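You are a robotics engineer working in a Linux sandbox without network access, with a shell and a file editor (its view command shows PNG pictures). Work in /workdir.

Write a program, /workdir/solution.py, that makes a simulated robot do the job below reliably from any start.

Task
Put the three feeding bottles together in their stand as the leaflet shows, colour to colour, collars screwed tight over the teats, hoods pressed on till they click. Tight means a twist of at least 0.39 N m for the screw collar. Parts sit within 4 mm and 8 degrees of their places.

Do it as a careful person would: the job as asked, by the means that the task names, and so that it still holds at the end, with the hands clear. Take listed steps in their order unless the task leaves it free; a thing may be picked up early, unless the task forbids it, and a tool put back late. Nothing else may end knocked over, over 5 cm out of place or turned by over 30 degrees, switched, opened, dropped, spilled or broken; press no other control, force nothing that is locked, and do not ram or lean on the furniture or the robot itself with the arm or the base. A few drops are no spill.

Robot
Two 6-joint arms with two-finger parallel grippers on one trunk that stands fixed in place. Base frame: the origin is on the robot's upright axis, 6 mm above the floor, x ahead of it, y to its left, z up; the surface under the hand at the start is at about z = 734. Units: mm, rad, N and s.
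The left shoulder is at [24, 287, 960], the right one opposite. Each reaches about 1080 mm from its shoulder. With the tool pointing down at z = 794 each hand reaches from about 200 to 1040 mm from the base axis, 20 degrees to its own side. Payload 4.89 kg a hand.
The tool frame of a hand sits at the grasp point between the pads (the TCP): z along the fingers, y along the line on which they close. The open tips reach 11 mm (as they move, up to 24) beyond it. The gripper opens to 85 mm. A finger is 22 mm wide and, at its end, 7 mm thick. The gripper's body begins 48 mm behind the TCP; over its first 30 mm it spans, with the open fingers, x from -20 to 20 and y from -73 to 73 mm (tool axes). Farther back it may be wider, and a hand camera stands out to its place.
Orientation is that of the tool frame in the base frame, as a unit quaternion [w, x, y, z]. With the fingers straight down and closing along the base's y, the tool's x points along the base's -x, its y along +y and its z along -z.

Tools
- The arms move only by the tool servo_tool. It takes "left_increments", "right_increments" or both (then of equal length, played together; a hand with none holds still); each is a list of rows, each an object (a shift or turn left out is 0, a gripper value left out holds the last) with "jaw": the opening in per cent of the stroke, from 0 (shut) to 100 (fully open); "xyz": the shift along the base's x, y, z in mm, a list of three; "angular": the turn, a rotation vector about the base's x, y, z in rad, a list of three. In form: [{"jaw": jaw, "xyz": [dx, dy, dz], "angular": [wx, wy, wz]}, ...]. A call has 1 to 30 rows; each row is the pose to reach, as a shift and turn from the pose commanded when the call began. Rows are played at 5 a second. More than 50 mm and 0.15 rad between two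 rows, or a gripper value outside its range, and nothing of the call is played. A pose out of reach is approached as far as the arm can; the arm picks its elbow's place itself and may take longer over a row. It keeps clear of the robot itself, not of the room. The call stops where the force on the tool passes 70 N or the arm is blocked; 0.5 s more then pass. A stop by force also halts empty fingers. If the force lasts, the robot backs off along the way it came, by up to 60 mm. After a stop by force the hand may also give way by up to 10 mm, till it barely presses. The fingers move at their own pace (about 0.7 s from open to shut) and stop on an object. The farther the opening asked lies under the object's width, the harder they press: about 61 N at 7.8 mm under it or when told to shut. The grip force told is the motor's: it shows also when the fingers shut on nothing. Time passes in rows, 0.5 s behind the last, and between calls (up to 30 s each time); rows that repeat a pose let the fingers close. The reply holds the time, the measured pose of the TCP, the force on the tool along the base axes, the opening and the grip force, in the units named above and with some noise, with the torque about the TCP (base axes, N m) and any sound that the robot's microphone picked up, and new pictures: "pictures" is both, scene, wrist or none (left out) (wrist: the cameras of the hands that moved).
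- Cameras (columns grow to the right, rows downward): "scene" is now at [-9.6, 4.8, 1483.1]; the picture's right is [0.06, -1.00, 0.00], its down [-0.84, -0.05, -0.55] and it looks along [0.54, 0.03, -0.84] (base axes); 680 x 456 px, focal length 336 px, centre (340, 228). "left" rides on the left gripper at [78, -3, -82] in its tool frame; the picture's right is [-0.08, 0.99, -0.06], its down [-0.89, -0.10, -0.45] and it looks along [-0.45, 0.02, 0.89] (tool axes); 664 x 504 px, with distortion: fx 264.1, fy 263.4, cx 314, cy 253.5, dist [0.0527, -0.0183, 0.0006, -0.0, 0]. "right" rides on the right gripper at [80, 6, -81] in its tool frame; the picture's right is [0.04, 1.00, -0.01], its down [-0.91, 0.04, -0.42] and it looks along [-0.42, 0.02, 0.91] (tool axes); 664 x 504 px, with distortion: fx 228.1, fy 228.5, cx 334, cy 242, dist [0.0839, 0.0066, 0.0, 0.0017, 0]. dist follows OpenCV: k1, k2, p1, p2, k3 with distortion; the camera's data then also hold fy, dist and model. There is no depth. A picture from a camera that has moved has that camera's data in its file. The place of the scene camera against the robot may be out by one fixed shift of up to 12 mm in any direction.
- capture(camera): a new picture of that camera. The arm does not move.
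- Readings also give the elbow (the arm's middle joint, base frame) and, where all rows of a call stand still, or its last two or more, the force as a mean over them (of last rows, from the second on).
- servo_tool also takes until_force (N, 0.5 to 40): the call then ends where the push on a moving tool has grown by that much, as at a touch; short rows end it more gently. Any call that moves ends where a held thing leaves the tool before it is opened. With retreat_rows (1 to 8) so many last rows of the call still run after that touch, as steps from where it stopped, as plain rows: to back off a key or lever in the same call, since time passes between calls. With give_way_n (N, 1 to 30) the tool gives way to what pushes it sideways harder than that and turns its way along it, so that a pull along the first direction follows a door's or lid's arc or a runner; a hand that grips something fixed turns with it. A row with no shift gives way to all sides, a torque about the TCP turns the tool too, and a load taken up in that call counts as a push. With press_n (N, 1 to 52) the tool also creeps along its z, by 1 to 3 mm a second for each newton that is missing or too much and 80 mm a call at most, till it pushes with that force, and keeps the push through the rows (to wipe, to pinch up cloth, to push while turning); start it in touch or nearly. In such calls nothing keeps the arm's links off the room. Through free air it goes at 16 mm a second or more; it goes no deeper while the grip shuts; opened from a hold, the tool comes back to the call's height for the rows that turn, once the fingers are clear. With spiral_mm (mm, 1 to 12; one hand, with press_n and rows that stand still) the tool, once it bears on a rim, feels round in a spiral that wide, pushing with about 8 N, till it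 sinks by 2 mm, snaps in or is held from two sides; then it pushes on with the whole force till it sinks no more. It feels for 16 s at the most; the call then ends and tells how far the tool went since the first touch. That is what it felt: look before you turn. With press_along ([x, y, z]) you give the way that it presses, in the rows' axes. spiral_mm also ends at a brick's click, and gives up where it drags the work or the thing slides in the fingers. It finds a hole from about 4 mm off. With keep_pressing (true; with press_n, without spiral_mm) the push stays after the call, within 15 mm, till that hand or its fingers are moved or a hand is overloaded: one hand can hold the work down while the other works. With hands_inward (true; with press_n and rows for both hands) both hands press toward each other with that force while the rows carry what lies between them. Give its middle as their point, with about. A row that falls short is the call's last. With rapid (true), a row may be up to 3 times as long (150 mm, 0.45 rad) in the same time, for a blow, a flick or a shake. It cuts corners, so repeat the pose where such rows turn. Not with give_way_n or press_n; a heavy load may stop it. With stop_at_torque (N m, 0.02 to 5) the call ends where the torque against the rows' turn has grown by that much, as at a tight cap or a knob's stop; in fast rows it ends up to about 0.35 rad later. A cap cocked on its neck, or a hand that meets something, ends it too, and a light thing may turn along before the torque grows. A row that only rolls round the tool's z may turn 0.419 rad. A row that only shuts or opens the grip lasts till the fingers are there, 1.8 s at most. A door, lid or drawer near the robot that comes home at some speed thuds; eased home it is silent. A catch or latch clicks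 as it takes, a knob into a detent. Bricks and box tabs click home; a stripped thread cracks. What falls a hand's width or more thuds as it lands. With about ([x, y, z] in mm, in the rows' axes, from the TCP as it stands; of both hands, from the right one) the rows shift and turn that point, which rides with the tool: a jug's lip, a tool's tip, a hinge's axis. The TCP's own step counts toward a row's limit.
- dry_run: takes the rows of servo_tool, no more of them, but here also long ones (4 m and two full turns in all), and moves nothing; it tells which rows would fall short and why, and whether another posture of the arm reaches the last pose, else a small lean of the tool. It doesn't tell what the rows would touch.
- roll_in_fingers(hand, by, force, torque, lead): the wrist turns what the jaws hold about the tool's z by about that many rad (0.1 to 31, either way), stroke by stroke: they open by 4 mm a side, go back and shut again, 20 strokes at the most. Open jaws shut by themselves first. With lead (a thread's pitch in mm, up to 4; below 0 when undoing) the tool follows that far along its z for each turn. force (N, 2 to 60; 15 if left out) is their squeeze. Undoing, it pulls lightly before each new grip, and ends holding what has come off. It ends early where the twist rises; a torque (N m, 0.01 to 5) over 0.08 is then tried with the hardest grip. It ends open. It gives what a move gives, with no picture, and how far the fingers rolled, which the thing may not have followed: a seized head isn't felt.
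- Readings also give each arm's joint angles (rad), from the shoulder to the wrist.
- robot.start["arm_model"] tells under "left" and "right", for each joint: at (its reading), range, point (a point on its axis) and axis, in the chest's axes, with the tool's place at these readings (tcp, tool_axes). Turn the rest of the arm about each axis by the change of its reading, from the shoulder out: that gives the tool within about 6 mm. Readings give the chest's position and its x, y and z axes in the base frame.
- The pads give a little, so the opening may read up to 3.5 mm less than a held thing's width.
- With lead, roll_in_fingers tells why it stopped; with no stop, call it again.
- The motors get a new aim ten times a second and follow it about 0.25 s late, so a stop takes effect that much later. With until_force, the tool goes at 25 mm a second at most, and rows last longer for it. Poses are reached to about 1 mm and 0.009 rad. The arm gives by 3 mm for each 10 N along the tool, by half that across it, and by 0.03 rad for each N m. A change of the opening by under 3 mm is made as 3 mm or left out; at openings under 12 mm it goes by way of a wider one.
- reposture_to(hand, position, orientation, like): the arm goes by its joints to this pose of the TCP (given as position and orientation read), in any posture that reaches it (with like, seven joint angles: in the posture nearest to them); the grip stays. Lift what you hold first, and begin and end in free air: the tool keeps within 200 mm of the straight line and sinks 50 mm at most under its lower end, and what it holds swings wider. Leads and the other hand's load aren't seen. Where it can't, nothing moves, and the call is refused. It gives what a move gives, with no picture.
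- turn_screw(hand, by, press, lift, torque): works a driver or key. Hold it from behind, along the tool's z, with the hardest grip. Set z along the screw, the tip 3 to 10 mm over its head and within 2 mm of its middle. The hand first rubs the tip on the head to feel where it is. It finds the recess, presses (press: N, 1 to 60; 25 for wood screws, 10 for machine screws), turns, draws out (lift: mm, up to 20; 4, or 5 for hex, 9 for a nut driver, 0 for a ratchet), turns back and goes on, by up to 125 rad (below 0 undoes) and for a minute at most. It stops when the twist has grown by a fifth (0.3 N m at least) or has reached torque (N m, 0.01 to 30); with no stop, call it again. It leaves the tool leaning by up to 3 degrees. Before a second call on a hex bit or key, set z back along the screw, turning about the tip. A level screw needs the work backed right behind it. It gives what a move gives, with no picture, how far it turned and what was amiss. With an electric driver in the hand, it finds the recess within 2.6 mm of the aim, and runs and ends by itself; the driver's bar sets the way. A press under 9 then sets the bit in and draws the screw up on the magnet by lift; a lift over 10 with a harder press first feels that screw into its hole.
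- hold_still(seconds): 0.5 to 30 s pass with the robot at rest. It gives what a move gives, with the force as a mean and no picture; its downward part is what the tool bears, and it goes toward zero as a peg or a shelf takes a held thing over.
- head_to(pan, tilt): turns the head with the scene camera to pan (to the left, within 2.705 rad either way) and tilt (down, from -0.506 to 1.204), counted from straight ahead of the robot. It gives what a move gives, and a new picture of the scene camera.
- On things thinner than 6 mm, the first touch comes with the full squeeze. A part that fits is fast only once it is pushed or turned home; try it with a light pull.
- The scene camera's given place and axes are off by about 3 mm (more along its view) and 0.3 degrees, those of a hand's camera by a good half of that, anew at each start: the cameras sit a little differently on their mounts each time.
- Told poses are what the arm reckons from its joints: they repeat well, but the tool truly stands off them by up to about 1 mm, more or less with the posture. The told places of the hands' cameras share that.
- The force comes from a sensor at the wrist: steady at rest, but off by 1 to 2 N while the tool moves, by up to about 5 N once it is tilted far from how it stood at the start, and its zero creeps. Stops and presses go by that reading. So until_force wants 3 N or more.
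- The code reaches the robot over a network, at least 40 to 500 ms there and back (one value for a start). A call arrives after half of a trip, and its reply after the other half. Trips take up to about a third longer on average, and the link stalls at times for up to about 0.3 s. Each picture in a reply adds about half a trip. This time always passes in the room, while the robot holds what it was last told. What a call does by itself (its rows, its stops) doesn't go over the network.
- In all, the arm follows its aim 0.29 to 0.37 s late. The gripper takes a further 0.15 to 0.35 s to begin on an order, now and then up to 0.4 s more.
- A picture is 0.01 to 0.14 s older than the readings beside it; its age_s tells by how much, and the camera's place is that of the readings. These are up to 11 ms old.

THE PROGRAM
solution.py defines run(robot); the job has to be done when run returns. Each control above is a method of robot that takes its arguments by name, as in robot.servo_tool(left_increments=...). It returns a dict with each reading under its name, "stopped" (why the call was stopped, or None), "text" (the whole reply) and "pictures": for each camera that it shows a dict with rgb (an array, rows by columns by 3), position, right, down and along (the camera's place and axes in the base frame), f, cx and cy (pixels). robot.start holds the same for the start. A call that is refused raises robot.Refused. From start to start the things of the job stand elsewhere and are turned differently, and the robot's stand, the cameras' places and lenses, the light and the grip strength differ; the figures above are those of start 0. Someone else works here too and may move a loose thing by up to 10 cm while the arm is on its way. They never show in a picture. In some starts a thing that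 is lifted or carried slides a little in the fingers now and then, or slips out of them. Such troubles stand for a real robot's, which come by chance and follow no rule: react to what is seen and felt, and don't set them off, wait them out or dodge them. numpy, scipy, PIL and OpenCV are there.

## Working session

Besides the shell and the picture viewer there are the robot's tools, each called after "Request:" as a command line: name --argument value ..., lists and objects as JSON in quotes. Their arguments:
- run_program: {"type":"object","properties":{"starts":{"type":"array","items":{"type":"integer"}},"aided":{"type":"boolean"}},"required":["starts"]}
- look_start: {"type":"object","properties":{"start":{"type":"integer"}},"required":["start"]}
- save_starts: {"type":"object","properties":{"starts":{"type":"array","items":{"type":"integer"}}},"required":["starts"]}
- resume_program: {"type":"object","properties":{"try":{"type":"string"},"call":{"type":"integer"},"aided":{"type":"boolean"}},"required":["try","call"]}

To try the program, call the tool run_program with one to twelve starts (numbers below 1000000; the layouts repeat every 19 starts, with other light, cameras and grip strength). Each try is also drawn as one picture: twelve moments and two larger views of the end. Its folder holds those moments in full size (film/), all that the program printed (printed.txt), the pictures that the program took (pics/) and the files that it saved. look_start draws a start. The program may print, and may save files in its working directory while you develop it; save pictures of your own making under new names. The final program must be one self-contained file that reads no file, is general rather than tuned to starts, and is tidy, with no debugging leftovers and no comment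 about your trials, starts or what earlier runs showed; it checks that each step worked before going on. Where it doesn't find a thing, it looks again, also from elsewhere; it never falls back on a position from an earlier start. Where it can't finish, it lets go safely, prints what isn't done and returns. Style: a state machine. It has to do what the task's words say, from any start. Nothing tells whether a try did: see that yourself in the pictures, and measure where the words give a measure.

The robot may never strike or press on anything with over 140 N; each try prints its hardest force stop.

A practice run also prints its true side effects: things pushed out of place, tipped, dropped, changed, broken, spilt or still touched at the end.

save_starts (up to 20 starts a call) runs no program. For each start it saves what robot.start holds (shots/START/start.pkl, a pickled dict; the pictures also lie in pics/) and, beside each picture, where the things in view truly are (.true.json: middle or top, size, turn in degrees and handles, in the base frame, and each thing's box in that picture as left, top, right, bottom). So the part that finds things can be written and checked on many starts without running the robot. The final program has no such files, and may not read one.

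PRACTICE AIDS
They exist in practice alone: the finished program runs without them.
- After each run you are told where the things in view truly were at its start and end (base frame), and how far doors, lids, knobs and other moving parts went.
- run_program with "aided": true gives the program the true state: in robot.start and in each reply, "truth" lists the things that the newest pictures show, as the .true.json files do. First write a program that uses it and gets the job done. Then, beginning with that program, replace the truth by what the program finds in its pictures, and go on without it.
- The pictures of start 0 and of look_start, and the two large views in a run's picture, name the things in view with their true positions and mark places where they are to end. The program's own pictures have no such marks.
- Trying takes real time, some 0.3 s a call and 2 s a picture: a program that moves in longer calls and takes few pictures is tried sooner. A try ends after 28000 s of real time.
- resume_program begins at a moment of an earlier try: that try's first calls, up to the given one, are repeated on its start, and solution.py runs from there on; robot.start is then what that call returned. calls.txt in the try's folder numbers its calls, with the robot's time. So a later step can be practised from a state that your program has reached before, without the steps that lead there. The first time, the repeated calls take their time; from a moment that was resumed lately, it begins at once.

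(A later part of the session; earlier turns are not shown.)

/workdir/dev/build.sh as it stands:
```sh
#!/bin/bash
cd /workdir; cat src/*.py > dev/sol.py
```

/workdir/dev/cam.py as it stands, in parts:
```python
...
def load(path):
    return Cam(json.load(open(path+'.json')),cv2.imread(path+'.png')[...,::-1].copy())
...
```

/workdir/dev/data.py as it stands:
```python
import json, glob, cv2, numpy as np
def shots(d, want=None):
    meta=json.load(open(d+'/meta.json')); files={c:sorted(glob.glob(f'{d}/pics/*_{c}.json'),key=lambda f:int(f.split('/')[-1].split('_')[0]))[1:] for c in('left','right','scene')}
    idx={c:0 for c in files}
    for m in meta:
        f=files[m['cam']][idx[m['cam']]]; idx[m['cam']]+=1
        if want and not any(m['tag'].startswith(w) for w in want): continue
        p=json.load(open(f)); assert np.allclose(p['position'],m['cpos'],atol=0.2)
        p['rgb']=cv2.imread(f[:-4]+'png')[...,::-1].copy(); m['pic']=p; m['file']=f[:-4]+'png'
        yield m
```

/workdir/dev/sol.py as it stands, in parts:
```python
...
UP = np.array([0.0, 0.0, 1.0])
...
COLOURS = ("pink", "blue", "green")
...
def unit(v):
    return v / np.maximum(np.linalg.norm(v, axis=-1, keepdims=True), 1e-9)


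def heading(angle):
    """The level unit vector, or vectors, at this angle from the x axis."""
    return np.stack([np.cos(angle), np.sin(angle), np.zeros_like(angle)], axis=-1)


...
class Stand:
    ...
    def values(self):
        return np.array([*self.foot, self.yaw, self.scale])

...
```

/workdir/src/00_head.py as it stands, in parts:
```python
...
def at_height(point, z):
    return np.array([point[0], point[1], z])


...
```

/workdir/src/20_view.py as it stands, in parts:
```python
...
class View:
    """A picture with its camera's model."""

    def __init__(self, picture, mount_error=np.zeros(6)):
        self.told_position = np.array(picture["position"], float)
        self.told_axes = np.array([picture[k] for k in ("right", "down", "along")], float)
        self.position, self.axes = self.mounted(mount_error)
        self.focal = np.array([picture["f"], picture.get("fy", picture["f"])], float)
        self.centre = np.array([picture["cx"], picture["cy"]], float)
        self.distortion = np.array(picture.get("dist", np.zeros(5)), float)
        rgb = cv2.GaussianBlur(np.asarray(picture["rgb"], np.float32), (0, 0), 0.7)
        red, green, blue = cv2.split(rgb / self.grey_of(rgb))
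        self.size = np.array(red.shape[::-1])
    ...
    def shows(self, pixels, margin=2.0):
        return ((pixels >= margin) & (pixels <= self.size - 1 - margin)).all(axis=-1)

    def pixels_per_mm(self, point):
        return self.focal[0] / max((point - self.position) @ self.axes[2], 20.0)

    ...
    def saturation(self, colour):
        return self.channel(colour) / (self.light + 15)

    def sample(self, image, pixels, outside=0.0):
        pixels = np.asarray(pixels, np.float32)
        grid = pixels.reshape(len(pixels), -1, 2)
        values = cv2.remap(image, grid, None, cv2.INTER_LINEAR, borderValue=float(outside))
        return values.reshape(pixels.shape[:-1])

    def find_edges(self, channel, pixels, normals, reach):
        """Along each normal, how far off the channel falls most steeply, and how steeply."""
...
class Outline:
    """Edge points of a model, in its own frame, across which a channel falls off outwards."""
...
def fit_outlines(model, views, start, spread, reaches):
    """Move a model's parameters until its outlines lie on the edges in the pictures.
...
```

```bash
cd /workdir
cat > src/30_shape.py <<'E'
# ---------------------------------------------------------------- the parts

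class Shape:
    """A body of revolution at scale 1.

    Its corners are (radius, height) pairs that run outwards along the foot, up the outside
    and back in. bands lists the faces that have the part's colour, if not all do.
    """

    def __init__(self, corners, bands=None):
        self.corners = np.array(corners, float)
        self.radius, self.height = self.corners.max(axis=0)
        self.faces = np.diff(self.corners, axis=0)
        self.normals = unit(self.faces[:, ::-1] * [1, -1])
        self.levels = (self.normals * self.corners[:-1]).sum(axis=1)
        self.bands = np.arange(len(self.faces)) if bands is None else np.array(bands)
        rims = [(radius * out + height * UP, np.cross(UP, out)) for radius, height in self.corners[1:] if radius > 0
                for out in heading(np.linspace(0, 2 * np.pi, 8 + int(2 * radius), endpoint=False))]
        self.rims = np.array(rims)

    def face_seen(self, eye, points):
        """The face that the ray from the eye through each point meets first, or -1."""
        rays = unit(points - eye)[:, None, :]
        across, up = self.normals.T
        rest = self.levels - up * eye[2]
        square, mixed = (rays[..., :2] ** 2).sum(axis=-1), rays[..., :2] @ eye[:2]
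        a = across ** 2 * square - (up * rays[..., 2]) ** 2 + 1e-12
        b = across ** 2 * mixed + up * rays[..., 2] * rest
        c = across ** 2 * (eye[:2] @ eye[:2]) - rest ** 2
        root = np.sqrt(np.maximum(b * b - a * c, 0))
        depth = np.stack([(-b - root) / a, (-b + root) / a])
        r = np.sqrt(np.abs(square * depth ** 2 + 2 * mixed * depth + eye[:2] @ eye[:2])) - self.corners[:-1, 0]
        z = eye[2] + depth * rays[..., 2] - self.corners[:-1, 1]
        along = (r * self.faces[:, 0] + z * self.faces[:, 1]) / (self.faces ** 2).sum(axis=1)
        met = (depth > 0) & (np.abs(r * across + z * up) < 0.01) & (np.abs(along - 0.5) <= 0.5)
        depth = np.where(met, depth, np.inf).min(axis=0)
        return np.where(met.any(axis=(0, 2)), depth.argmin(axis=1), -1)

    def coloured(self, eye, points):
        return np.isin(self.face_seen(eye, points), self.bands)

    def edges(self, eye, width):
        """Points, tangents and outward normals where the colour ends, for at least this width on both sides."""
        candidates = [self.rims]
        for corner, face, (across, up), level in zip(self.corners, self.faces, self.normals, self.levels):
            grazing = (level - up * eye[2]) / (across * np.hypot(eye[0], eye[1]) + 1e-9)
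            if abs(grazing) < 1:
                steps = corner + np.linspace(0, 1, 2 + int(np.linalg.norm(face) / 2.5))[1:-1, None] * face
                for out in heading(np.arctan2(eye[1], eye[0]) + np.arccos(grazing) * np.array([1, -1])):
                    points = steps @ [out, UP]
                    candidates.append(np.stack(np.broadcast_arrays(points, unit(face @ [out, UP])), axis=1))
        points, tangents = np.concatenate(candidates).transpose(1, 0, 2)
        normals = unit(np.cross(tangents, points - eye))
        for step in (0.03, width):
            side = 1.0 * self.coloured(eye, points - step * normals) - self.coloured(eye, points + step * normals)
            points, tangents, normals = (v[side != 0] for v in (points, tangents, normals * side[:, None]))
        return points, tangents, normals


SHAPES = {
    "bottle": Shape([(0, 0), (26.5, 0), (26.5, 2), (26.5, 14), (26.5, 65), (26.5, 69), (21.5, 75), (20.5, 78),
                     (20.5, 95), (0, 95)], bands=(2, 4, 5)),
    "teat": Shape([(0, 0), (16, 0), (16, 4), (20.3, 4), (20.3, 7), (14, 7), (14, 19), (5.5, 29), (5, 37),
                   (6.3, 41), (3.5, 46.5), (0, 46.5)]),
    "collar": Shape([(22, 0), (27, 0), (27, 15), (22.5, 16), (22.5, 21), (21, 23), (19, 23), (16.5, 12),
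                     (22, 12), (22, 0)]),
    "hood": Shape([(0, 0), (26.5, 0), (25, 33), (18, 42), (10, 46), (0, 46)]),
}


E
cat > src/35_part.py <<'E'
@dataclass(eq=False)
class Part:
    """A part and its pose: the middle of its foot, and its axis from the foot to the top."""
    kind: str
    colour: str
    scale: float
    foot: np.ndarray
    axis: np.ndarray = field(default_factory=UP.copy)

    @property
    def shape(self):
        return SHAPES[self.kind]

    @property
    def radius(self):
        return self.scale * self.shape.radius

    @property
    def height(self):
        return self.scale * self.shape.height

    @property
    def middle(self):
        return self.foot + self.axis * self.height / 2

    @property
    def tilt(self):
        return float(np.arccos(np.clip(self.axis[2], -1, 1)))

    def axes(self):
        side = unit(np.cross(self.axis, np.eye(3)[np.abs(self.axis).argmin()]))
        return np.array([side, np.cross(self.axis, side), self.axis])

    def to_local(self, points):
        return (points - self.foot) @ self.axes().T / self.scale


class PartModel:
    """A part's coloured outline. Parameters: a shift, and a turn about its middle, in the given axes."""

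    def __init__(self, part, axes=np.eye(3)):
        self.part, self.axes = part, axes

    def turn(self, values):
        return Rotation.from_rotvec(values[3:] @ self.axes).as_matrix()

    def moved(self, values, points):
        return (points - self.part.middle) @ self.turn(values).T + self.part.middle + values[:3] @ self.axes

    def posed(self, values):
        return replace(self.part, foot=self.moved(values, self.part.foot), axis=self.turn(values) @ self.part.axis)

    def outlines(self, values, view):
        part, own = self.part, self.part.axes()
        eye = (view.position - part.middle - values[:3] @ self.axes) @ self.turn(values) + part.middle
        points, tangents, outwards = part.shape.edges(part.to_local(eye), min(2.5 / view.pixels_per_mm(part.middle), 4))
        points = part.foot + part.scale * points @ own
        seen = ~view.hides(self.moved(values, points))
        return [Outline(part.colour, points[seen], tangents[seen] @ own, outwards[seen] @ own, 2.0)]

    def project(self, values, view, points):
        return view.project(self.moved(values, points))


E
python3 - <<'E'
import re
p='/workdir/src/20_view.py'; s=open(p).read()
s=s.replace('''    """A picture with its camera's model."""

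    def __init__(self, picture, mount_error=np.zeros(6)):
''','''    """A picture with its camera's model, and with the hand that the camera rides on, if any."""

    def __init__(self, picture, hand=None, mount_error=np.zeros(6)):
        self.hand = hand
''')
s=s.replace('''    def pixels_per_mm(''','''    def hides(self, points):
        """Which of the points lie behind the camera's own gripper."""
        hidden = np.zeros(points.shape[:-1], bool)
        if self.hand is not None:
            eye, local = self.hand.to_local(self.position), self.hand.to_local(points)
            for x in (19.0, 11.0, 4.0, -4.0, -11.0):
                share = (eye[0] - x) / np.maximum(eye[0] - local[..., 0], 1e-6)
                _, y, z = np.moveaxis(eye + share[..., None] * (local - eye), -1, 0)
                out, back = np.abs(y) - self.hand.gap / 2, finger_reach(self.hand.gap) - z
                finger = (back > (-2 if x < 12 else 32)) & (out > -1.5) & (out < 10 + 0.55 * back)
                hidden |= (share < 1) & (finger | (z < -40) & (out < 35))
        return hidden

    def pixels_per_mm(''')
open(p,'w').write(s)
E
cat > src/10_hand.py <<'E'
# ---------------------------------------------------------------- the robot's geometry

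def finger_reach(gap):
    """How far the fingertips stand beyond the TCP at this opening."""
    return np.sqrt(57.15 ** 2 - (gap / 2 - 5) ** 2) - 32.3


@dataclass(eq=False)
class Hand:
    """A pose of a gripper: the TCP, the tool's axes as rows, and the opening."""
    position: np.ndarray
    axes: np.ndarray
    gap: float

    def to_local(self, points):
        return (points - self.position) @ self.axes.T

    def to_base(self, local):
        return self.position + local @ self.axes


E
cat > dev/lib.py <<'E'
import sys,pickle,json,time; sys.path.insert(0,'/workdir/dev')
from sol import *
import sol
from data import shots
np.set_printoptions(precision=2,suppress=True,linewidth=200)
KIND={'feeding bottle':'bottle','latex teat':'teat','screw collar':'collar','teat hood':'hood'}
def qaxes(q): return Rotation.from_quat([*q[1:],q[0]]).as_matrix().T
def views(starts,tags):
    cal=pickle.load(open('/workdir/keep/cal.pkl','rb'))
    for s in starts:
        for m in shots(f'/workdir/keep/c{s}',tags):
            if m['cam']=='scene': continue
            c=cal[s,m['cam']]
            m['view']=View(m['pic'],Hand(np.array(m['p']),qaxes(m['q']),m['gap']),c[5:]); m['cal']=c; m['start']=s
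            yield m
def colour_of(part,view):
    if part.kind=='teat': return 'amber'
    l=PartModel(part).outlines(np.zeros(6),view)[0]
    if len(l.points)==0: return 'pink'
    px=view.project(l.points-2*l.outwards)
    return max(COLOURS,key=lambda c:view.sample(view.saturation(c),px).mean())
def true_part(t,m):
    k=KIND[t['name']]; s=m['cal'][4]; z=t['centre'][2]-SHAPES[k].height*s/2
    if abs(z-m['cal'][2])<2.5: z=m['cal'][2]
    p=Part(k,'amber',s,np.array([*t['centre'][:2],z])); p.colour=colour_of(p,m['view']); return p
def crop(m,part,extra=(),size=280):
    v=m['view']; c=v.project(part.middle); r=v.pixels_per_mm(part.middle)*np.hypot(part.radius,part.height/2)*1.35; k=size/2/r
    im=cv2.warpAffine(m['pic']['rgb'],np.array([[k,0,size/2-k*c[0]],[0,k,size/2-k*c[1]]]),(size,size),flags=cv2.INTER_CUBIC)[...,::-1].copy()
    for p,col in ((part,(0,255,255)),*[(e,(255,255,255)) for e in extra]):
        for q in v.project(PartModel(p).outlines(np.zeros(6),v)[0].points): cv2.circle(im,tuple(np.int32(16*((q-c)*k+size/2))),14,col,-1,cv2.LINE_AA,4)
    return im
def sheet(ims,path,cols=6):
    ims=list(ims)
    while len(ims)%cols: ims.append(ims[0]*0)
    cv2.imwrite(path,np.vstack([np.hstack(ims[i:i+cols]) for i in range(0,len(ims),cols)]))
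E
cat > dev/t4.py <<'E'
from lib import *
data={k:[] for k in SHAPES}
for m in views((1,4,6,7,11),['top','open','calib']):
    v=m['view']
    for t in m['truth']:
        if t['name'] not in KIND or t['foot_top_z'][0]>m['cal'][2]+2.5: continue
        c=np.array(t['centre'])
        if np.linalg.norm(c-v.position)>(260 if 'bottle' in t['name'] else 220) or not v.shows(v.project(c),35) or v.hides(c): continue
        data[KIND[t['name']]].append([m,true_part(t,m)])
ims=[]
for k,ds in data.items():
    c0=SHAPES[k].corners.copy()
    for it in range(5):
        sh=SHAPES[k]; n=sh.corners.size; H=np.eye(n)*3; g=-3*(sh.corners-c0).ravel(); errs=[]; shs=[];fits=[]
        for m,p in ds:
            v=m['view']; val,share=fit_outlines(PartModel(p),[v],np.zeros(6),[3,3,0,0,0,0],(4,2)); q=PartModel(p).posed(val); errs.append(val[:2]); shs.append(share); fits.append(q)
            l=PartModel(q).outlines(np.zeros(6),v)[0]
            if len(l.points)<10: continue
            px=v.project(l.points); nn=unit((v.project(l.points+.1*l.tangents)-px)[:,::-1]*[1,-1]); nn*=np.sign((nn*(v.project(l.points+.1*l.outwards)-px)).sum(1,keepdims=True))
            off,st=v.find_edges(q.colour,px,nn,5 if it<2 else 2.5); w=np.clip(st/2-.5,0,1)/(1+(off/(3 if it<2 else 1))**2)**2
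            loc=q.to_local(l.points); rz=np.c_[np.hypot(loc[:,0],loc[:,1]),loc[:,2]]
            f=np.clip(((rz[:,None]-sh.corners[:-1])*sh.faces).sum(-1)/(sh.faces**2).sum(1),0,1)
            j=np.linalg.norm(rz[:,None]-sh.corners[:-1]-f[...,None]*sh.faces,axis=-1).argmin(1); f=f[np.arange(len(j)),j]
            d=lambda e:((v.project(l.points+.01*e)-px)*nn).sum(1)/.01
            rad=unit((l.points-q.foot)*[1,1,0]); J=np.zeros((len(j),len(sh.corners),2)); D=np.c_[d(rad),d(UP)]*q.scale
            J[np.arange(len(j)),j]+=D*(1-f)[:,None]; J[np.arange(len(j)),j+1]+=D*f[:,None]; J=J.reshape(len(j),-1)
            P=np.c_[d(np.eye(3)[0]),d(np.eye(3)[1])]; lam=15
            A=(P.T*w)@P+lam*np.eye(2); B=(J.T*w)@P; gp=(P.T*w)@off-lam*val[:2]
            H+=(J.T*w)@J-B@np.linalg.solve(A,B.T); g+=(J.T*w)@off-B@np.linalg.solve(A,gp)
        c=sh.corners+np.linalg.solve(H,g).reshape(-1,2); c[c0[:,0]==0,0]=0
        SHAPES[k]=Shape(c,sh.bands)
    print(k,len(ds),'share',np.quantile(shs,[0,.1,.5]),'err',np.std(errs,0),np.abs(errs).max()); print([tuple(x) for x in c.round(1).tolist()])
    order=np.argsort([np.linalg.norm(p.middle-m['view'].position) for m,p in ds])
    ims+=[crop(ds[i][0],fits[i]) for i in order[np.linspace(0,len(order)*.8,6).astype(int)]]
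sheet(ims,'/tmp/a.png')
E
dev/build.sh && cd dev && time python3 t4.py
```

```text
bottle 51 share [0.84 0.97 1.  ] err [0.51 0.48] 1.042882470267159
[(0.0, 0.0), (27.5, -0.0), (27.6, 5.8), (26.8, 15.7), (27.3, 67.3), (27.5, 69.8), (23.1, 75.4), (21.7, 78.1), (20.4, 94.8), (0.0, 95.0)]
teat 36 share [0.95 1.   1.  ] err [0.61 0.43] 1.5007719845501166
[(0.0, 0.0), (15.9, 0.1), (16.0, 4.0), (20.2, 5.3), (20.5, 8.2), (14.0, 7.0), (14.0, 20.7), (6.3, 29.4), (4.9, 37.1), (6.0, 41.6), (3.5, 46.3), (0.0, 46.5)]
collar 38 share [0.85 0.94 0.98] err [0.57 0.33] 1.6539371631386433
[(22.0, -0.0), (27.0, 0.0), (27.2, 16.8), (22.5, 16.0), (23.1, 21.5), (21.4, 23.4), (18.3, 22.5), (15.2, 14.5), (22.0, 12.0), (21.9, 0.2)]
hood 48 share [0.7  0.74 0.9 ] err [0.5  0.52] 1.5271856023552521
[(0.0, 0.0), (26.6, 0.6), (26.3, 32.3), (21.3, 41.9), (10.0, 46.0), (0.0, 46.0)]
real	0m16.514s
user	0m14.366s
sys	0m1.831s
```

View /tmp/a.png

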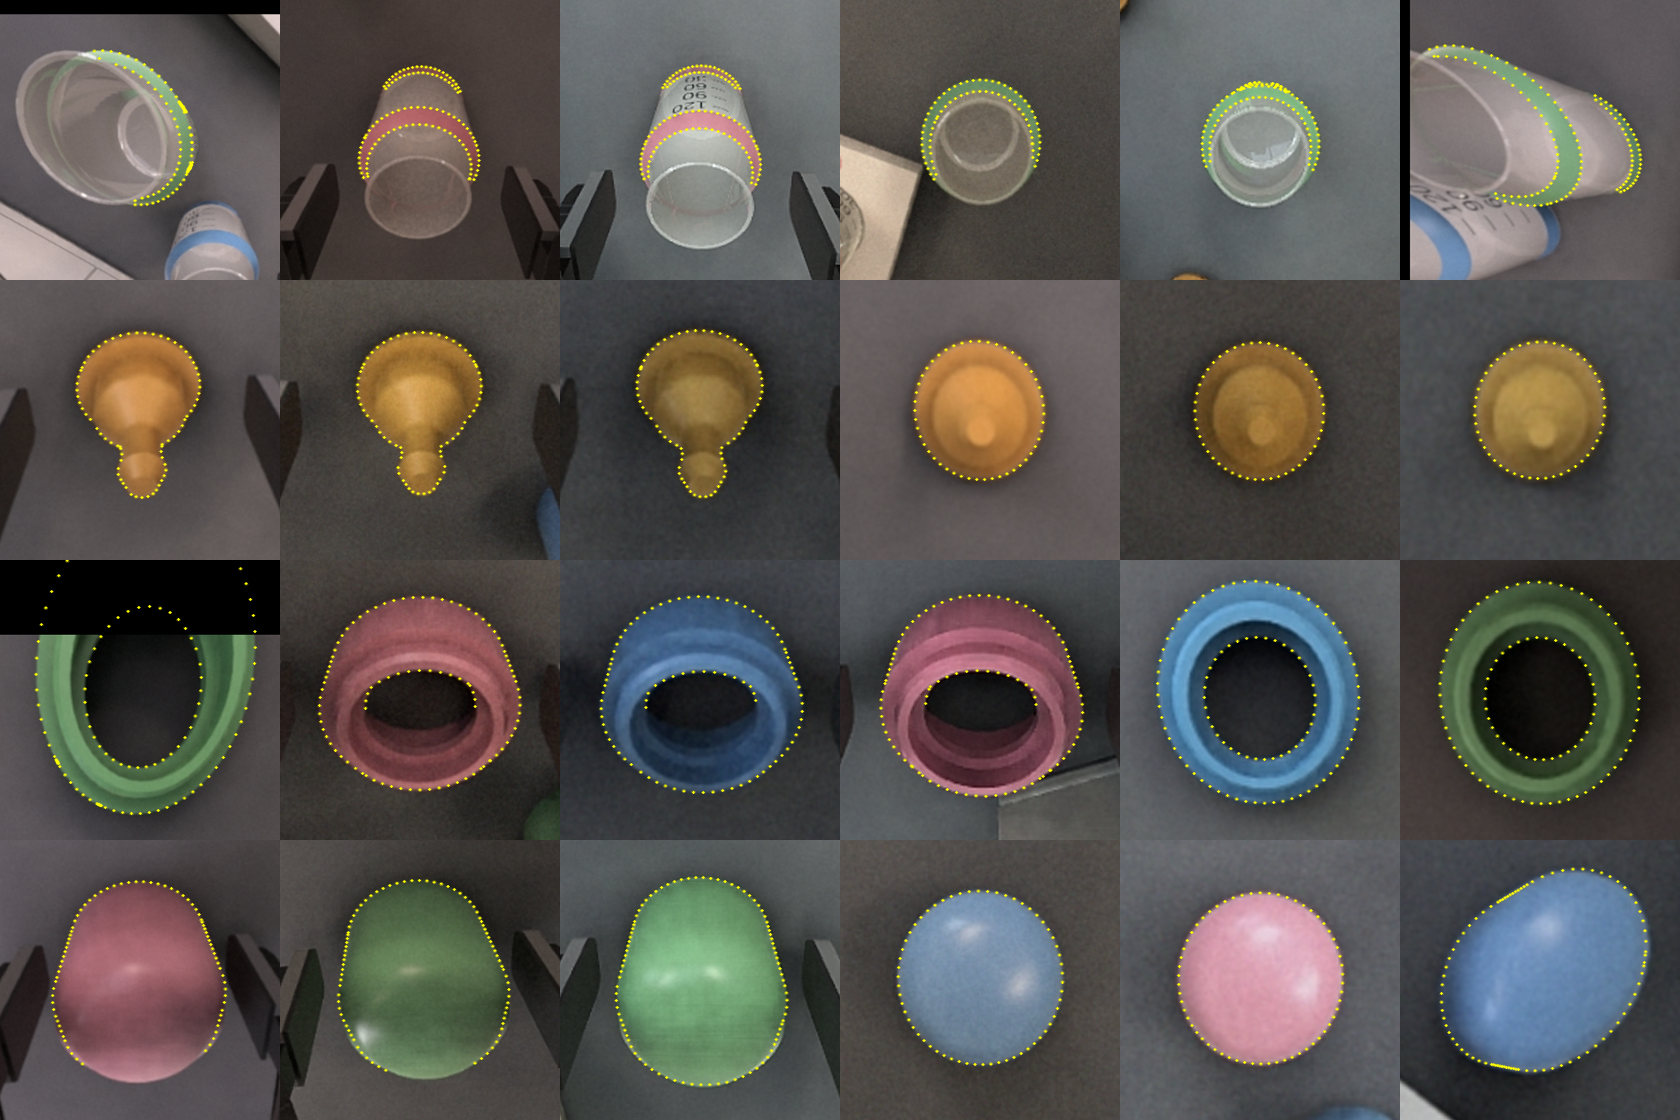

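```bash
cd /workdir && python3 - <<'E'
p='/workdir/src/30_shape.py'; s=open(p).read()
s=s[:s.index('SHAPES = {')]+'''SHAPES = {
    "bottle": Shape([(0, 0), (27.0, 0), (27.2, 4.5), (27.2, 15.5), (27.2, 67.0), (27.4, 70.0), (23.0, 75.6),
                     (21.2, 78.0), (20.5, 95.0), (0, 95.0)], bands=(2, 4, 5)),
    "teat": Shape([(0, 0), (16.0, 0), (16.0, 5.5), (20.3, 5.5), (20.4, 8.3), (14.0, 8.3), (14.0, 20.7),
                   (6.2, 29.5), (4.9, 37.0), (6.0, 41.6), (3.5, 46.4), (0, 46.4)]),
    "collar": Shape([(22.0, 0), (27.0, 0), (27.2, 16.8), (23.0, 16.8), (23.0, 21.5), (21.4, 23.3), (18.3, 23.3),
                     (15.2, 14.5), (22.0, 14.0), (22.0, 0)]),
    "hood": Shape([(0, 0), (26.5, 0), (26.3, 32.3), (21.3, 41.9), (13.0, 46.0), (0, 46.0)]),
}


'''
open(p,'w').write(s)
p='/workdir/src/20_view.py'; s=open(p).read()
s=s.replace('(z < -40)','(z < -50)'); open(p,'w').write(s)
E
dev/build.sh; cd dev; python3 t4.py
cat > t5.py <<'E'
from lib import *
ims=[]; res={}
for m in views((1,4,6,7,11),['open','shut','target','above']):
    v=m['view']; name=m['tag'].split(' ',1)[1]; tag=m['tag'].split()[0]; H=v.hand
    t=min([t for t in m['truth'] if t['name']==name],key=lambda t:np.linalg.norm(t['centre']-H.position))
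    tl=H.to_local(np.array(t['centre']))
    if tag in('open','shut'):
        p=true_part(t,m); p=replace(p,foot=at_height(H.position,p.foot[2]))
        val,sh=fit_outlines(PartModel(p,H.axes),[v],np.zeros(6),[3,3,0,0,0,0],(5,3,2)); p=PartModel(p,H.axes).posed(val)
        loc=H.to_local(p.foot),H.axes@p.axis
        res.setdefault((p.kind,tag+'fix'),[]).append([*(H.to_local(p.middle)-tl),0,sh])
    q=replace(p,foot=H.to_base(loc[0]),axis=loc[1]@H.axes); M=PartModel(q,H.axes)
    val,sh=fit_outlines(M,[v],np.zeros(6),[5,1,5,0.0,0.1,0],(12,8,5,3,2,2))
    if tag=='shut': ref=val
    r=M.posed(val); e=H.to_local(r.middle)-tl
    res.setdefault((p.kind,tag),[]).append([*e,np.degrees(val[4]),sh])
    if tag in('target','above'):
        res.setdefault((p.kind,tag+'diff'),[]).append([*(e-ref[:3]),np.degrees(val[4]-ref[4]),sh])
        if np.abs(res[p.kind,tag+'diff'][-1][:4]).max()>1.8: print(m['start'],m['tag'],np.array(res[p.kind,tag+'diff'][-1])); ims.append(crop(m,r))
for k,r in res.items(): r=np.array(r); print(k,'mean',r.mean(0),'sd',r.std(0)[:4],'minshare',r[:,4].min().round(2))
if ims: sheet(ims[:18],'/tmp/a.png')
E
python3 t5.py
```

```text
bottle 51 share [0.82 0.97 1.  ] err [0.51 0.47] 1.05518063721971
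[(0.0, -0.0), (27.3, 0.1), (27.7, 6.1), (26.9, 15.9), (27.3, 67.4), (27.5, 69.9), (23.1, 75.5), (21.1, 78.0), (20.2, 94.9), (0.0, 95.0)]
teat 36 share [0.95 1.   1.  ] err [0.61 0.43] 1.5374961576372699
[(0.0, -0.0), (15.8, 0.2), (16.0, 5.5), (20.2, 5.6), (20.5, 8.3), (14.0, 8.3), (13.9, 21.0), (6.4, 29.8), (4.8, 37.0), (6.0, 41.6), (3.5, 46.3), (0.0, 46.4)]
collar 38 share [0.92 0.95 0.99] err [0.57 0.33] 1.6372187502150117
[(22.0, -0.0), (27.0, 0.1), (27.1, 16.9), (23.0, 16.8), (23.1, 21.6), (21.6, 23.3), (18.5, 22.8), (15.2, 15.3), (22.0, 14.0), (22.0, 0.1)]
hood 51 share [0.76 0.81 0.96] err [0.46 0.52] 1.4645962765026725
[(0.0, 0.0), (26.5, 0.4), (26.4, 31.1), (23.0, 40.6), (13.3, 46.5), (0.0, 46.0)]
1 above feeding bottle [ 0.08 -0.69  2.71  0.18  0.95]
1 above feeding bottle [ 0.91 -1.35  2.65  0.16  0.99]
1 target feeding bottle [ 0.83 -0.85  2.14 -0.27  0.94]
1 target latex teat [-0.05  1.63  1.93 -0.51  0.32]
1 above latex teat [ 2.    0.73 -0.63 -1.95  0.3 ]
1 target latex teat [ 1.    0.95  1.77 -2.37  0.22]
1 above latex teat [-0.67 -0.38  4.6  -4.76  0.24]
1 target latex teat [-0.96 -0.33  4.08 -1.91  0.24]
1 above teat hood [ 1.65 -0.06  0.54 -2.3   0.52]
1 target teat hood [ 0.13 -0.26  1.23 -1.86  0.86]
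1 target teat hood [ 0.74 -0.05  0.14 -2.29  0.74]
4 target feeding bottle [-0.46 -0.36  1.89  0.11  0.99]
4 target latex teat [-1.81 -0.87  0.78  0.73  0.43]
4 target latex teat [-0.19 -1.75 -1.51 -1.96  0.42]
4 target teat hood [ 0.85  0.4  -0.54 -3.69  0.72]
4 above teat hood [ 1.03 -0.31 -0.28 -1.97  0.61]
4 target teat hood [-0.1   0.33  0.67 -1.94  0.85]
4 above teat hood [ 2.15 -0.96 -0.32  0.17  0.61]
6 target feeding bottle [-0.66  0.88  2.03  0.27  0.99]
6 target feeding bottle [-0.79  0.96  2.38  0.31  0.99]
6 target feeding bottle [-1.83  0.61  2.78  0.43  0.94]
6 target latex teat [-2.93 -1.2   4.15  6.54  0.4 ]
6 above latex teat [-3.25  0.78  3.46  4.22  0.45]
6 above latex teat [-1.   -1.2   1.93  0.56  0.41]
6 above latex teat [-2.32 -0.22  3.15  3.72  0.45]
6 target teat hood [ 0.78  1.   -0.25 -2.53  0.77]
7 above feeding bottle [ 0.55 -0.49 -2.59  0.41  0.86]
7 target latex teat [ 0.72  0.81 -2.01 -2.18  0.38]
7 target latex teat [ 0.77  1.25 -2.05 -1.78  0.4 ]
7 target latex teat [ 1.32 -2.31 -3.33 -5.45  0.39]
7 above latex teat [-0.37 -1.58 -0.29 -3.07  0.33]
7 target teat hood [ 0.14 -0.07  0.37 -1.92  0.77]
7 target teat hood [-0.29 -0.09  2.37 -0.83  0.78]
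7 above teat hood [-0.29  0.03  2.71  0.34  0.56]
11 above feeding bottle [-0.37 -0.49  2.06  0.21  1.  ]
11 target latex teat [ 2.19 -0.99 -1.67 -1.72  0.58]
11 above latex teat [ 1.14 -0.62 -2.05 -2.03  0.58]
11 target teat hood [-0.46 -0.36  0.76  2.19  0.87]
('bottle', 'openfix') mean [0.11 0.04 0.17 0.   1.  ] sd [0.47 0.49 0.7  0.  ] minshare 0.98
('bottle', 'open') mean [ 0.19  0.05 -0.14 -0.19  1.  ] sd [0.43 0.5  0.79 0.08] minshare 0.99
('bottle', 'shutfix') mean [0.11 0.07 0.3  0.   0.99] sd [0.55 0.45 0.86 0.  ] minshare 0.94
('bottle', 'shut') mean [ 0.25  0.06 -0.19 -0.21  0.99] sd [0.55 0.46 1.   0.09] minshare 0.96
('bottle', 'target') mean [ 0.17 -0.09  0.28 -0.07  0.97] sd [0.77 0.62 1.36 0.18] minshare 0.88
('bottle', 'targetdiff') mean [ 0.03 -0.08  0.78  0.14  0.97] sd [0.72 0.63 1.25 0.19] minshare 0.88
('bottle', 'above') mean [-0.03 -0.16  0.55 -0.04  0.98] sd [0.46 0.68 1.43 0.14] minshare 0.86
('bottle', 'abovediff') mean [-0.16 -0.16  1.04  0.17  0.98] sd [0.43 0.69 1.27 0.12] minshare 0.86
('teat', 'openfix') mean [-0.04 -0.02  0.37  0.    1.  ] sd [0.65 0.49 0.61 0.  ] minshare 0.99
('teat', 'open') mean [ 0.12 -0.03  0.22 -0.5   1.  ] sd [0.46 0.5  0.99 0.18] minshare 0.99
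('teat', 'shutfix') mean [-0.25  0.05  0.37  0.    0.41] sd [0.55 0.91 0.61 0.  ] minshare 0.34
('teat', 'shut') mean [-1.81  0.05  2.72  2.86  0.44] sd [0.88 0.8  1.05 1.55] minshare 0.35
('teat', 'target') mean [-1.53 -0.45  2.43  2.01  0.43] sd [1.   1.01 1.73 2.26] minshare 0.22
('teat', 'targetdiff') mean [ 0.03 -0.44  0.08 -0.85  0.43] sd [1.25 1.16 2.1  2.45] minshare 0.22
('teat', 'above') mean [-1.87 -0.28  2.93  2.56  0.44] sd [1.2  0.79 1.49 2.06] minshare 0.24
('teat', 'abovediff') mean [-0.31 -0.28  0.58 -0.3   0.44] sd [1.3  0.94 1.92 2.2 ] minshare 0.24
('collar', 'openfix') mean [-0.03  0.13  0.1   0.    0.93] sd [0.48 0.55 0.46 0.  ] minshare 0.87
('collar', 'open') mean [ 0.04  0.13  0.16 -0.82  0.98] sd [0.42 0.55 0.69 0.18] minshare 0.94
('collar', 'shutfix') mean [ 0.04 -0.18  0.09  0.    0.89] sd [0.42 0.63 0.46 0.  ] minshare 0.78
('collar', 'shut') mean [ 0.12 -0.18  0.14 -0.82  0.95] sd [0.4  0.6  0.67 0.17] minshare 0.89
('collar', 'target') mean [-0.31  0.02  0.58 -1.35  0.88] sd [0.57 0.39 0.71 0.35] minshare 0.74
('collar', 'targetdiff') mean [-0.39  0.02  0.54 -0.53  0.88] sd [0.7  0.43 0.64 0.38] minshare 0.74
('collar', 'above') mean [-0.16  0.12  0.41 -1.45  0.78] sd [0.54 0.4  0.69 0.38] minshare 0.67
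('collar', 'abovediff') mean [-0.24  0.12  0.37 -0.63  0.78] sd [0.57 0.42 0.62 0.45] minshare 0.67
('hood', 'openfix') mean [-0.07  0.1   0.21  0.    0.8 ] sd [0.56 0.5  0.69 0.  ] minshare 0.7
('hood', 'open') mean [ 0.4   0.1  -0.22 -1.32  0.82] sd [0.6  0.51 0.85 0.38] minshare 0.72
('hood', 'shutfix') mean [0.14 0.01 0.35 0.   0.73] sd [0.61 0.52 0.65 0.  ] minshare 0.62
('hood', 'shut') mean [ 0.88  0.01 -0.21 -2.13  0.78] sd [0.71 0.53 0.86 1.02] minshare 0.68
('hood', 'target') mean [ 1.02  0.19 -0.01 -3.32  0.79] sd [0.71 0.52 0.79 1.25] minshare 0.72
('hood', 'targetdiff') mean [ 0.28  0.2   0.55 -1.19  0.79] sd [0.55 0.52 0.7  1.34] minshare 0.72
('hood', 'above') mean [ 1.22 -0.07 -0.35 -2.17  0.59] sd [0.94 0.48 0.96 1.18] minshare 0.48
('hood', 'abovediff') mean [ 0.48 -0.07  0.21 -0.03  0.59] sd [0.78 0.5  0.89 1.03] minshare 0.48
```

```bash
cd /workdir && python3 - <<'E'
p='/workdir/src/30_shape.py'; s=open(p).read()
s=s[:s.index('SHAPES = {')]+'''SHAPES = {
    "bottle": Shape([(0, 0), (27.0, 0), (27.3, 4.5), (27.2, 15.0), (27.3, 67.4), (27.5, 70.0), (23.1, 75.5),
                     (21.1, 78.0), (20.5, 95.0), (0, 95.0)], bands=(2, 4, 5)),
    "teat": Shape([(0, 0), (16.0, 0), (16.0, 5.6), (20.3, 5.6), (20.4, 8.3), (14.0, 8.3), (14.0, 21.0),
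                   (6.4, 29.8), (4.8, 37.0), (6.0, 41.6), (3.5, 46.3), (0, 46.3)]),
    "collar": Shape([(22.0, 0), (27.0, 0), (27.1, 16.9), (23.1, 16.9), (23.1, 21.6), (21.6, 23.3), (18.6, 23.0),
                     (15.2, 15.5), (22.0, 15.0), (22.0, 0)]),
    "hood": Shape([(0, 0), (26.4, 0), (26.4, 30.5), (23.5, 40.2), (13.3, 46.3), (0, 46.3)]),
}


'''
open(p,'w').write(s)
E
dev/build.sh; cd dev; python3 t4.py | tail -4
cat > t6.py <<'E'
from lib import *
class Sq(PartModel):
    def project(s,values,view,points):
        return view.project(s.moved(values[:6],s.part.middle+(((points-s.part.middle)@s.axes.T)*(1+values[6:]))@s.axes))
    def outlines(s,values,view): return PartModel.outlines(s,values[:6],view)
ims=[]
for m in views((1,4,6,7,11),['shut latex']):
    v=m['view']; H=v.hand
    t=min([t for t in m['truth'] if t['name']=='latex teat'],key=lambda t:np.linalg.norm(t['centre']-H.position))
    p=true_part(t,m); M=Sq(p,H.axes)
    val,sh=fit_outlines(M,[v],[0,0,0,0,0,0,0,-.2,0],[1,1,0,0,0,0,.2,.2,.2],(6,5,3,2,2)); print(val,sh,m['gap']/p.scale)
    ims.append(crop(m,p))
sheet(ims[::3],'/tmp/a.png',5)
E
python3 t6.py
```

```text
collar 38 share [0.89 0.94 0.99] err [0.57 0.33] 1.6391775510072657
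[(22.0, -0.0), (27.0, 0.1), (27.1, 17.0), (23.1, 16.9), (23.1, 21.6), (21.6, 23.3), (18.5, 22.8), (15.2, 15.4), (22.0, 15.0), (21.9, 0.3)]
hood 51 share [0.71 0.82 0.98] err [0.46 0.54] 1.5624881234348749
[(0.0, 0.0), (26.5, 0.3), (26.5, 30.1), (23.7, 39.8), (13.5, 46.5), (0.0, 46.3)]
[ 1.14 -0.08  0.    0.    0.    0.    0.01 -0.33 -0.02] 0.9487179487179487 19.701366392409977
[ 0.2  -0.26  0.    0.    0.    0.   -0.01 -0.33 -0.  ] 0.9736842105263158 19.30733906456178
[ 0.92 -1.22  0.    0.    0.    0.   -0.02 -0.29 -0.01] 0.975 20.784941543992527
[ 0.06 -0.19  0.    0.    0.    0.   -0.02 -0.25  0.03] 1.0 21.224144762708583
[-0.27  0.25  0.    0.    0.    0.   -0.02 -0.24  0.02] 1.0 21.224144762708583
[-0.62  0.16  0.    0.    0.    0.   -0.01 -0.27  0.01] 0.9210526315789473 21.224144762708583
[ 0.21  0.97  0.    0.    0.    0.   -0.02 -0.25  0.  ] 1.0 21.88769357672203
[ 0.37  0.71  0.    0.    0.    0.   -0.01 -0.24 -0.  ] 1.0 21.88769357672203
[-0.08  1.11  0.    0.    0.    0.   -0.01 -0.25  0.  ] 0.975609756097561 21.88769357672203
[ 0.66 -1.15  0.    0.    0.    0.   -0.01 -0.23  0.  ] 1.0 22.680922067392373
[-0.24 -0.77  0.    0.    0.    0.   -0.03 -0.24  0.02] 0.9069767441860465 22.302906699602502
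[-0.32  0.58  0.    0.    0.    0.   -0.01 -0.22  0.01] 0.9761904761904762 22.299299491277615
[ 0.18 -0.47  0.    0.    0.    0.   -0.02 -0.21  0.01] 0.975 23.003640295221146
[-0.06  0.45  0.    0.    0.    0.    0.02 -0.23 -0.01] 0.9230769230769231 23.003640295221146
[ 0.7  -0.12  0.    0.    0.    0.   -0.01 -0.2   0.01] 0.95 23.003640295221146
```

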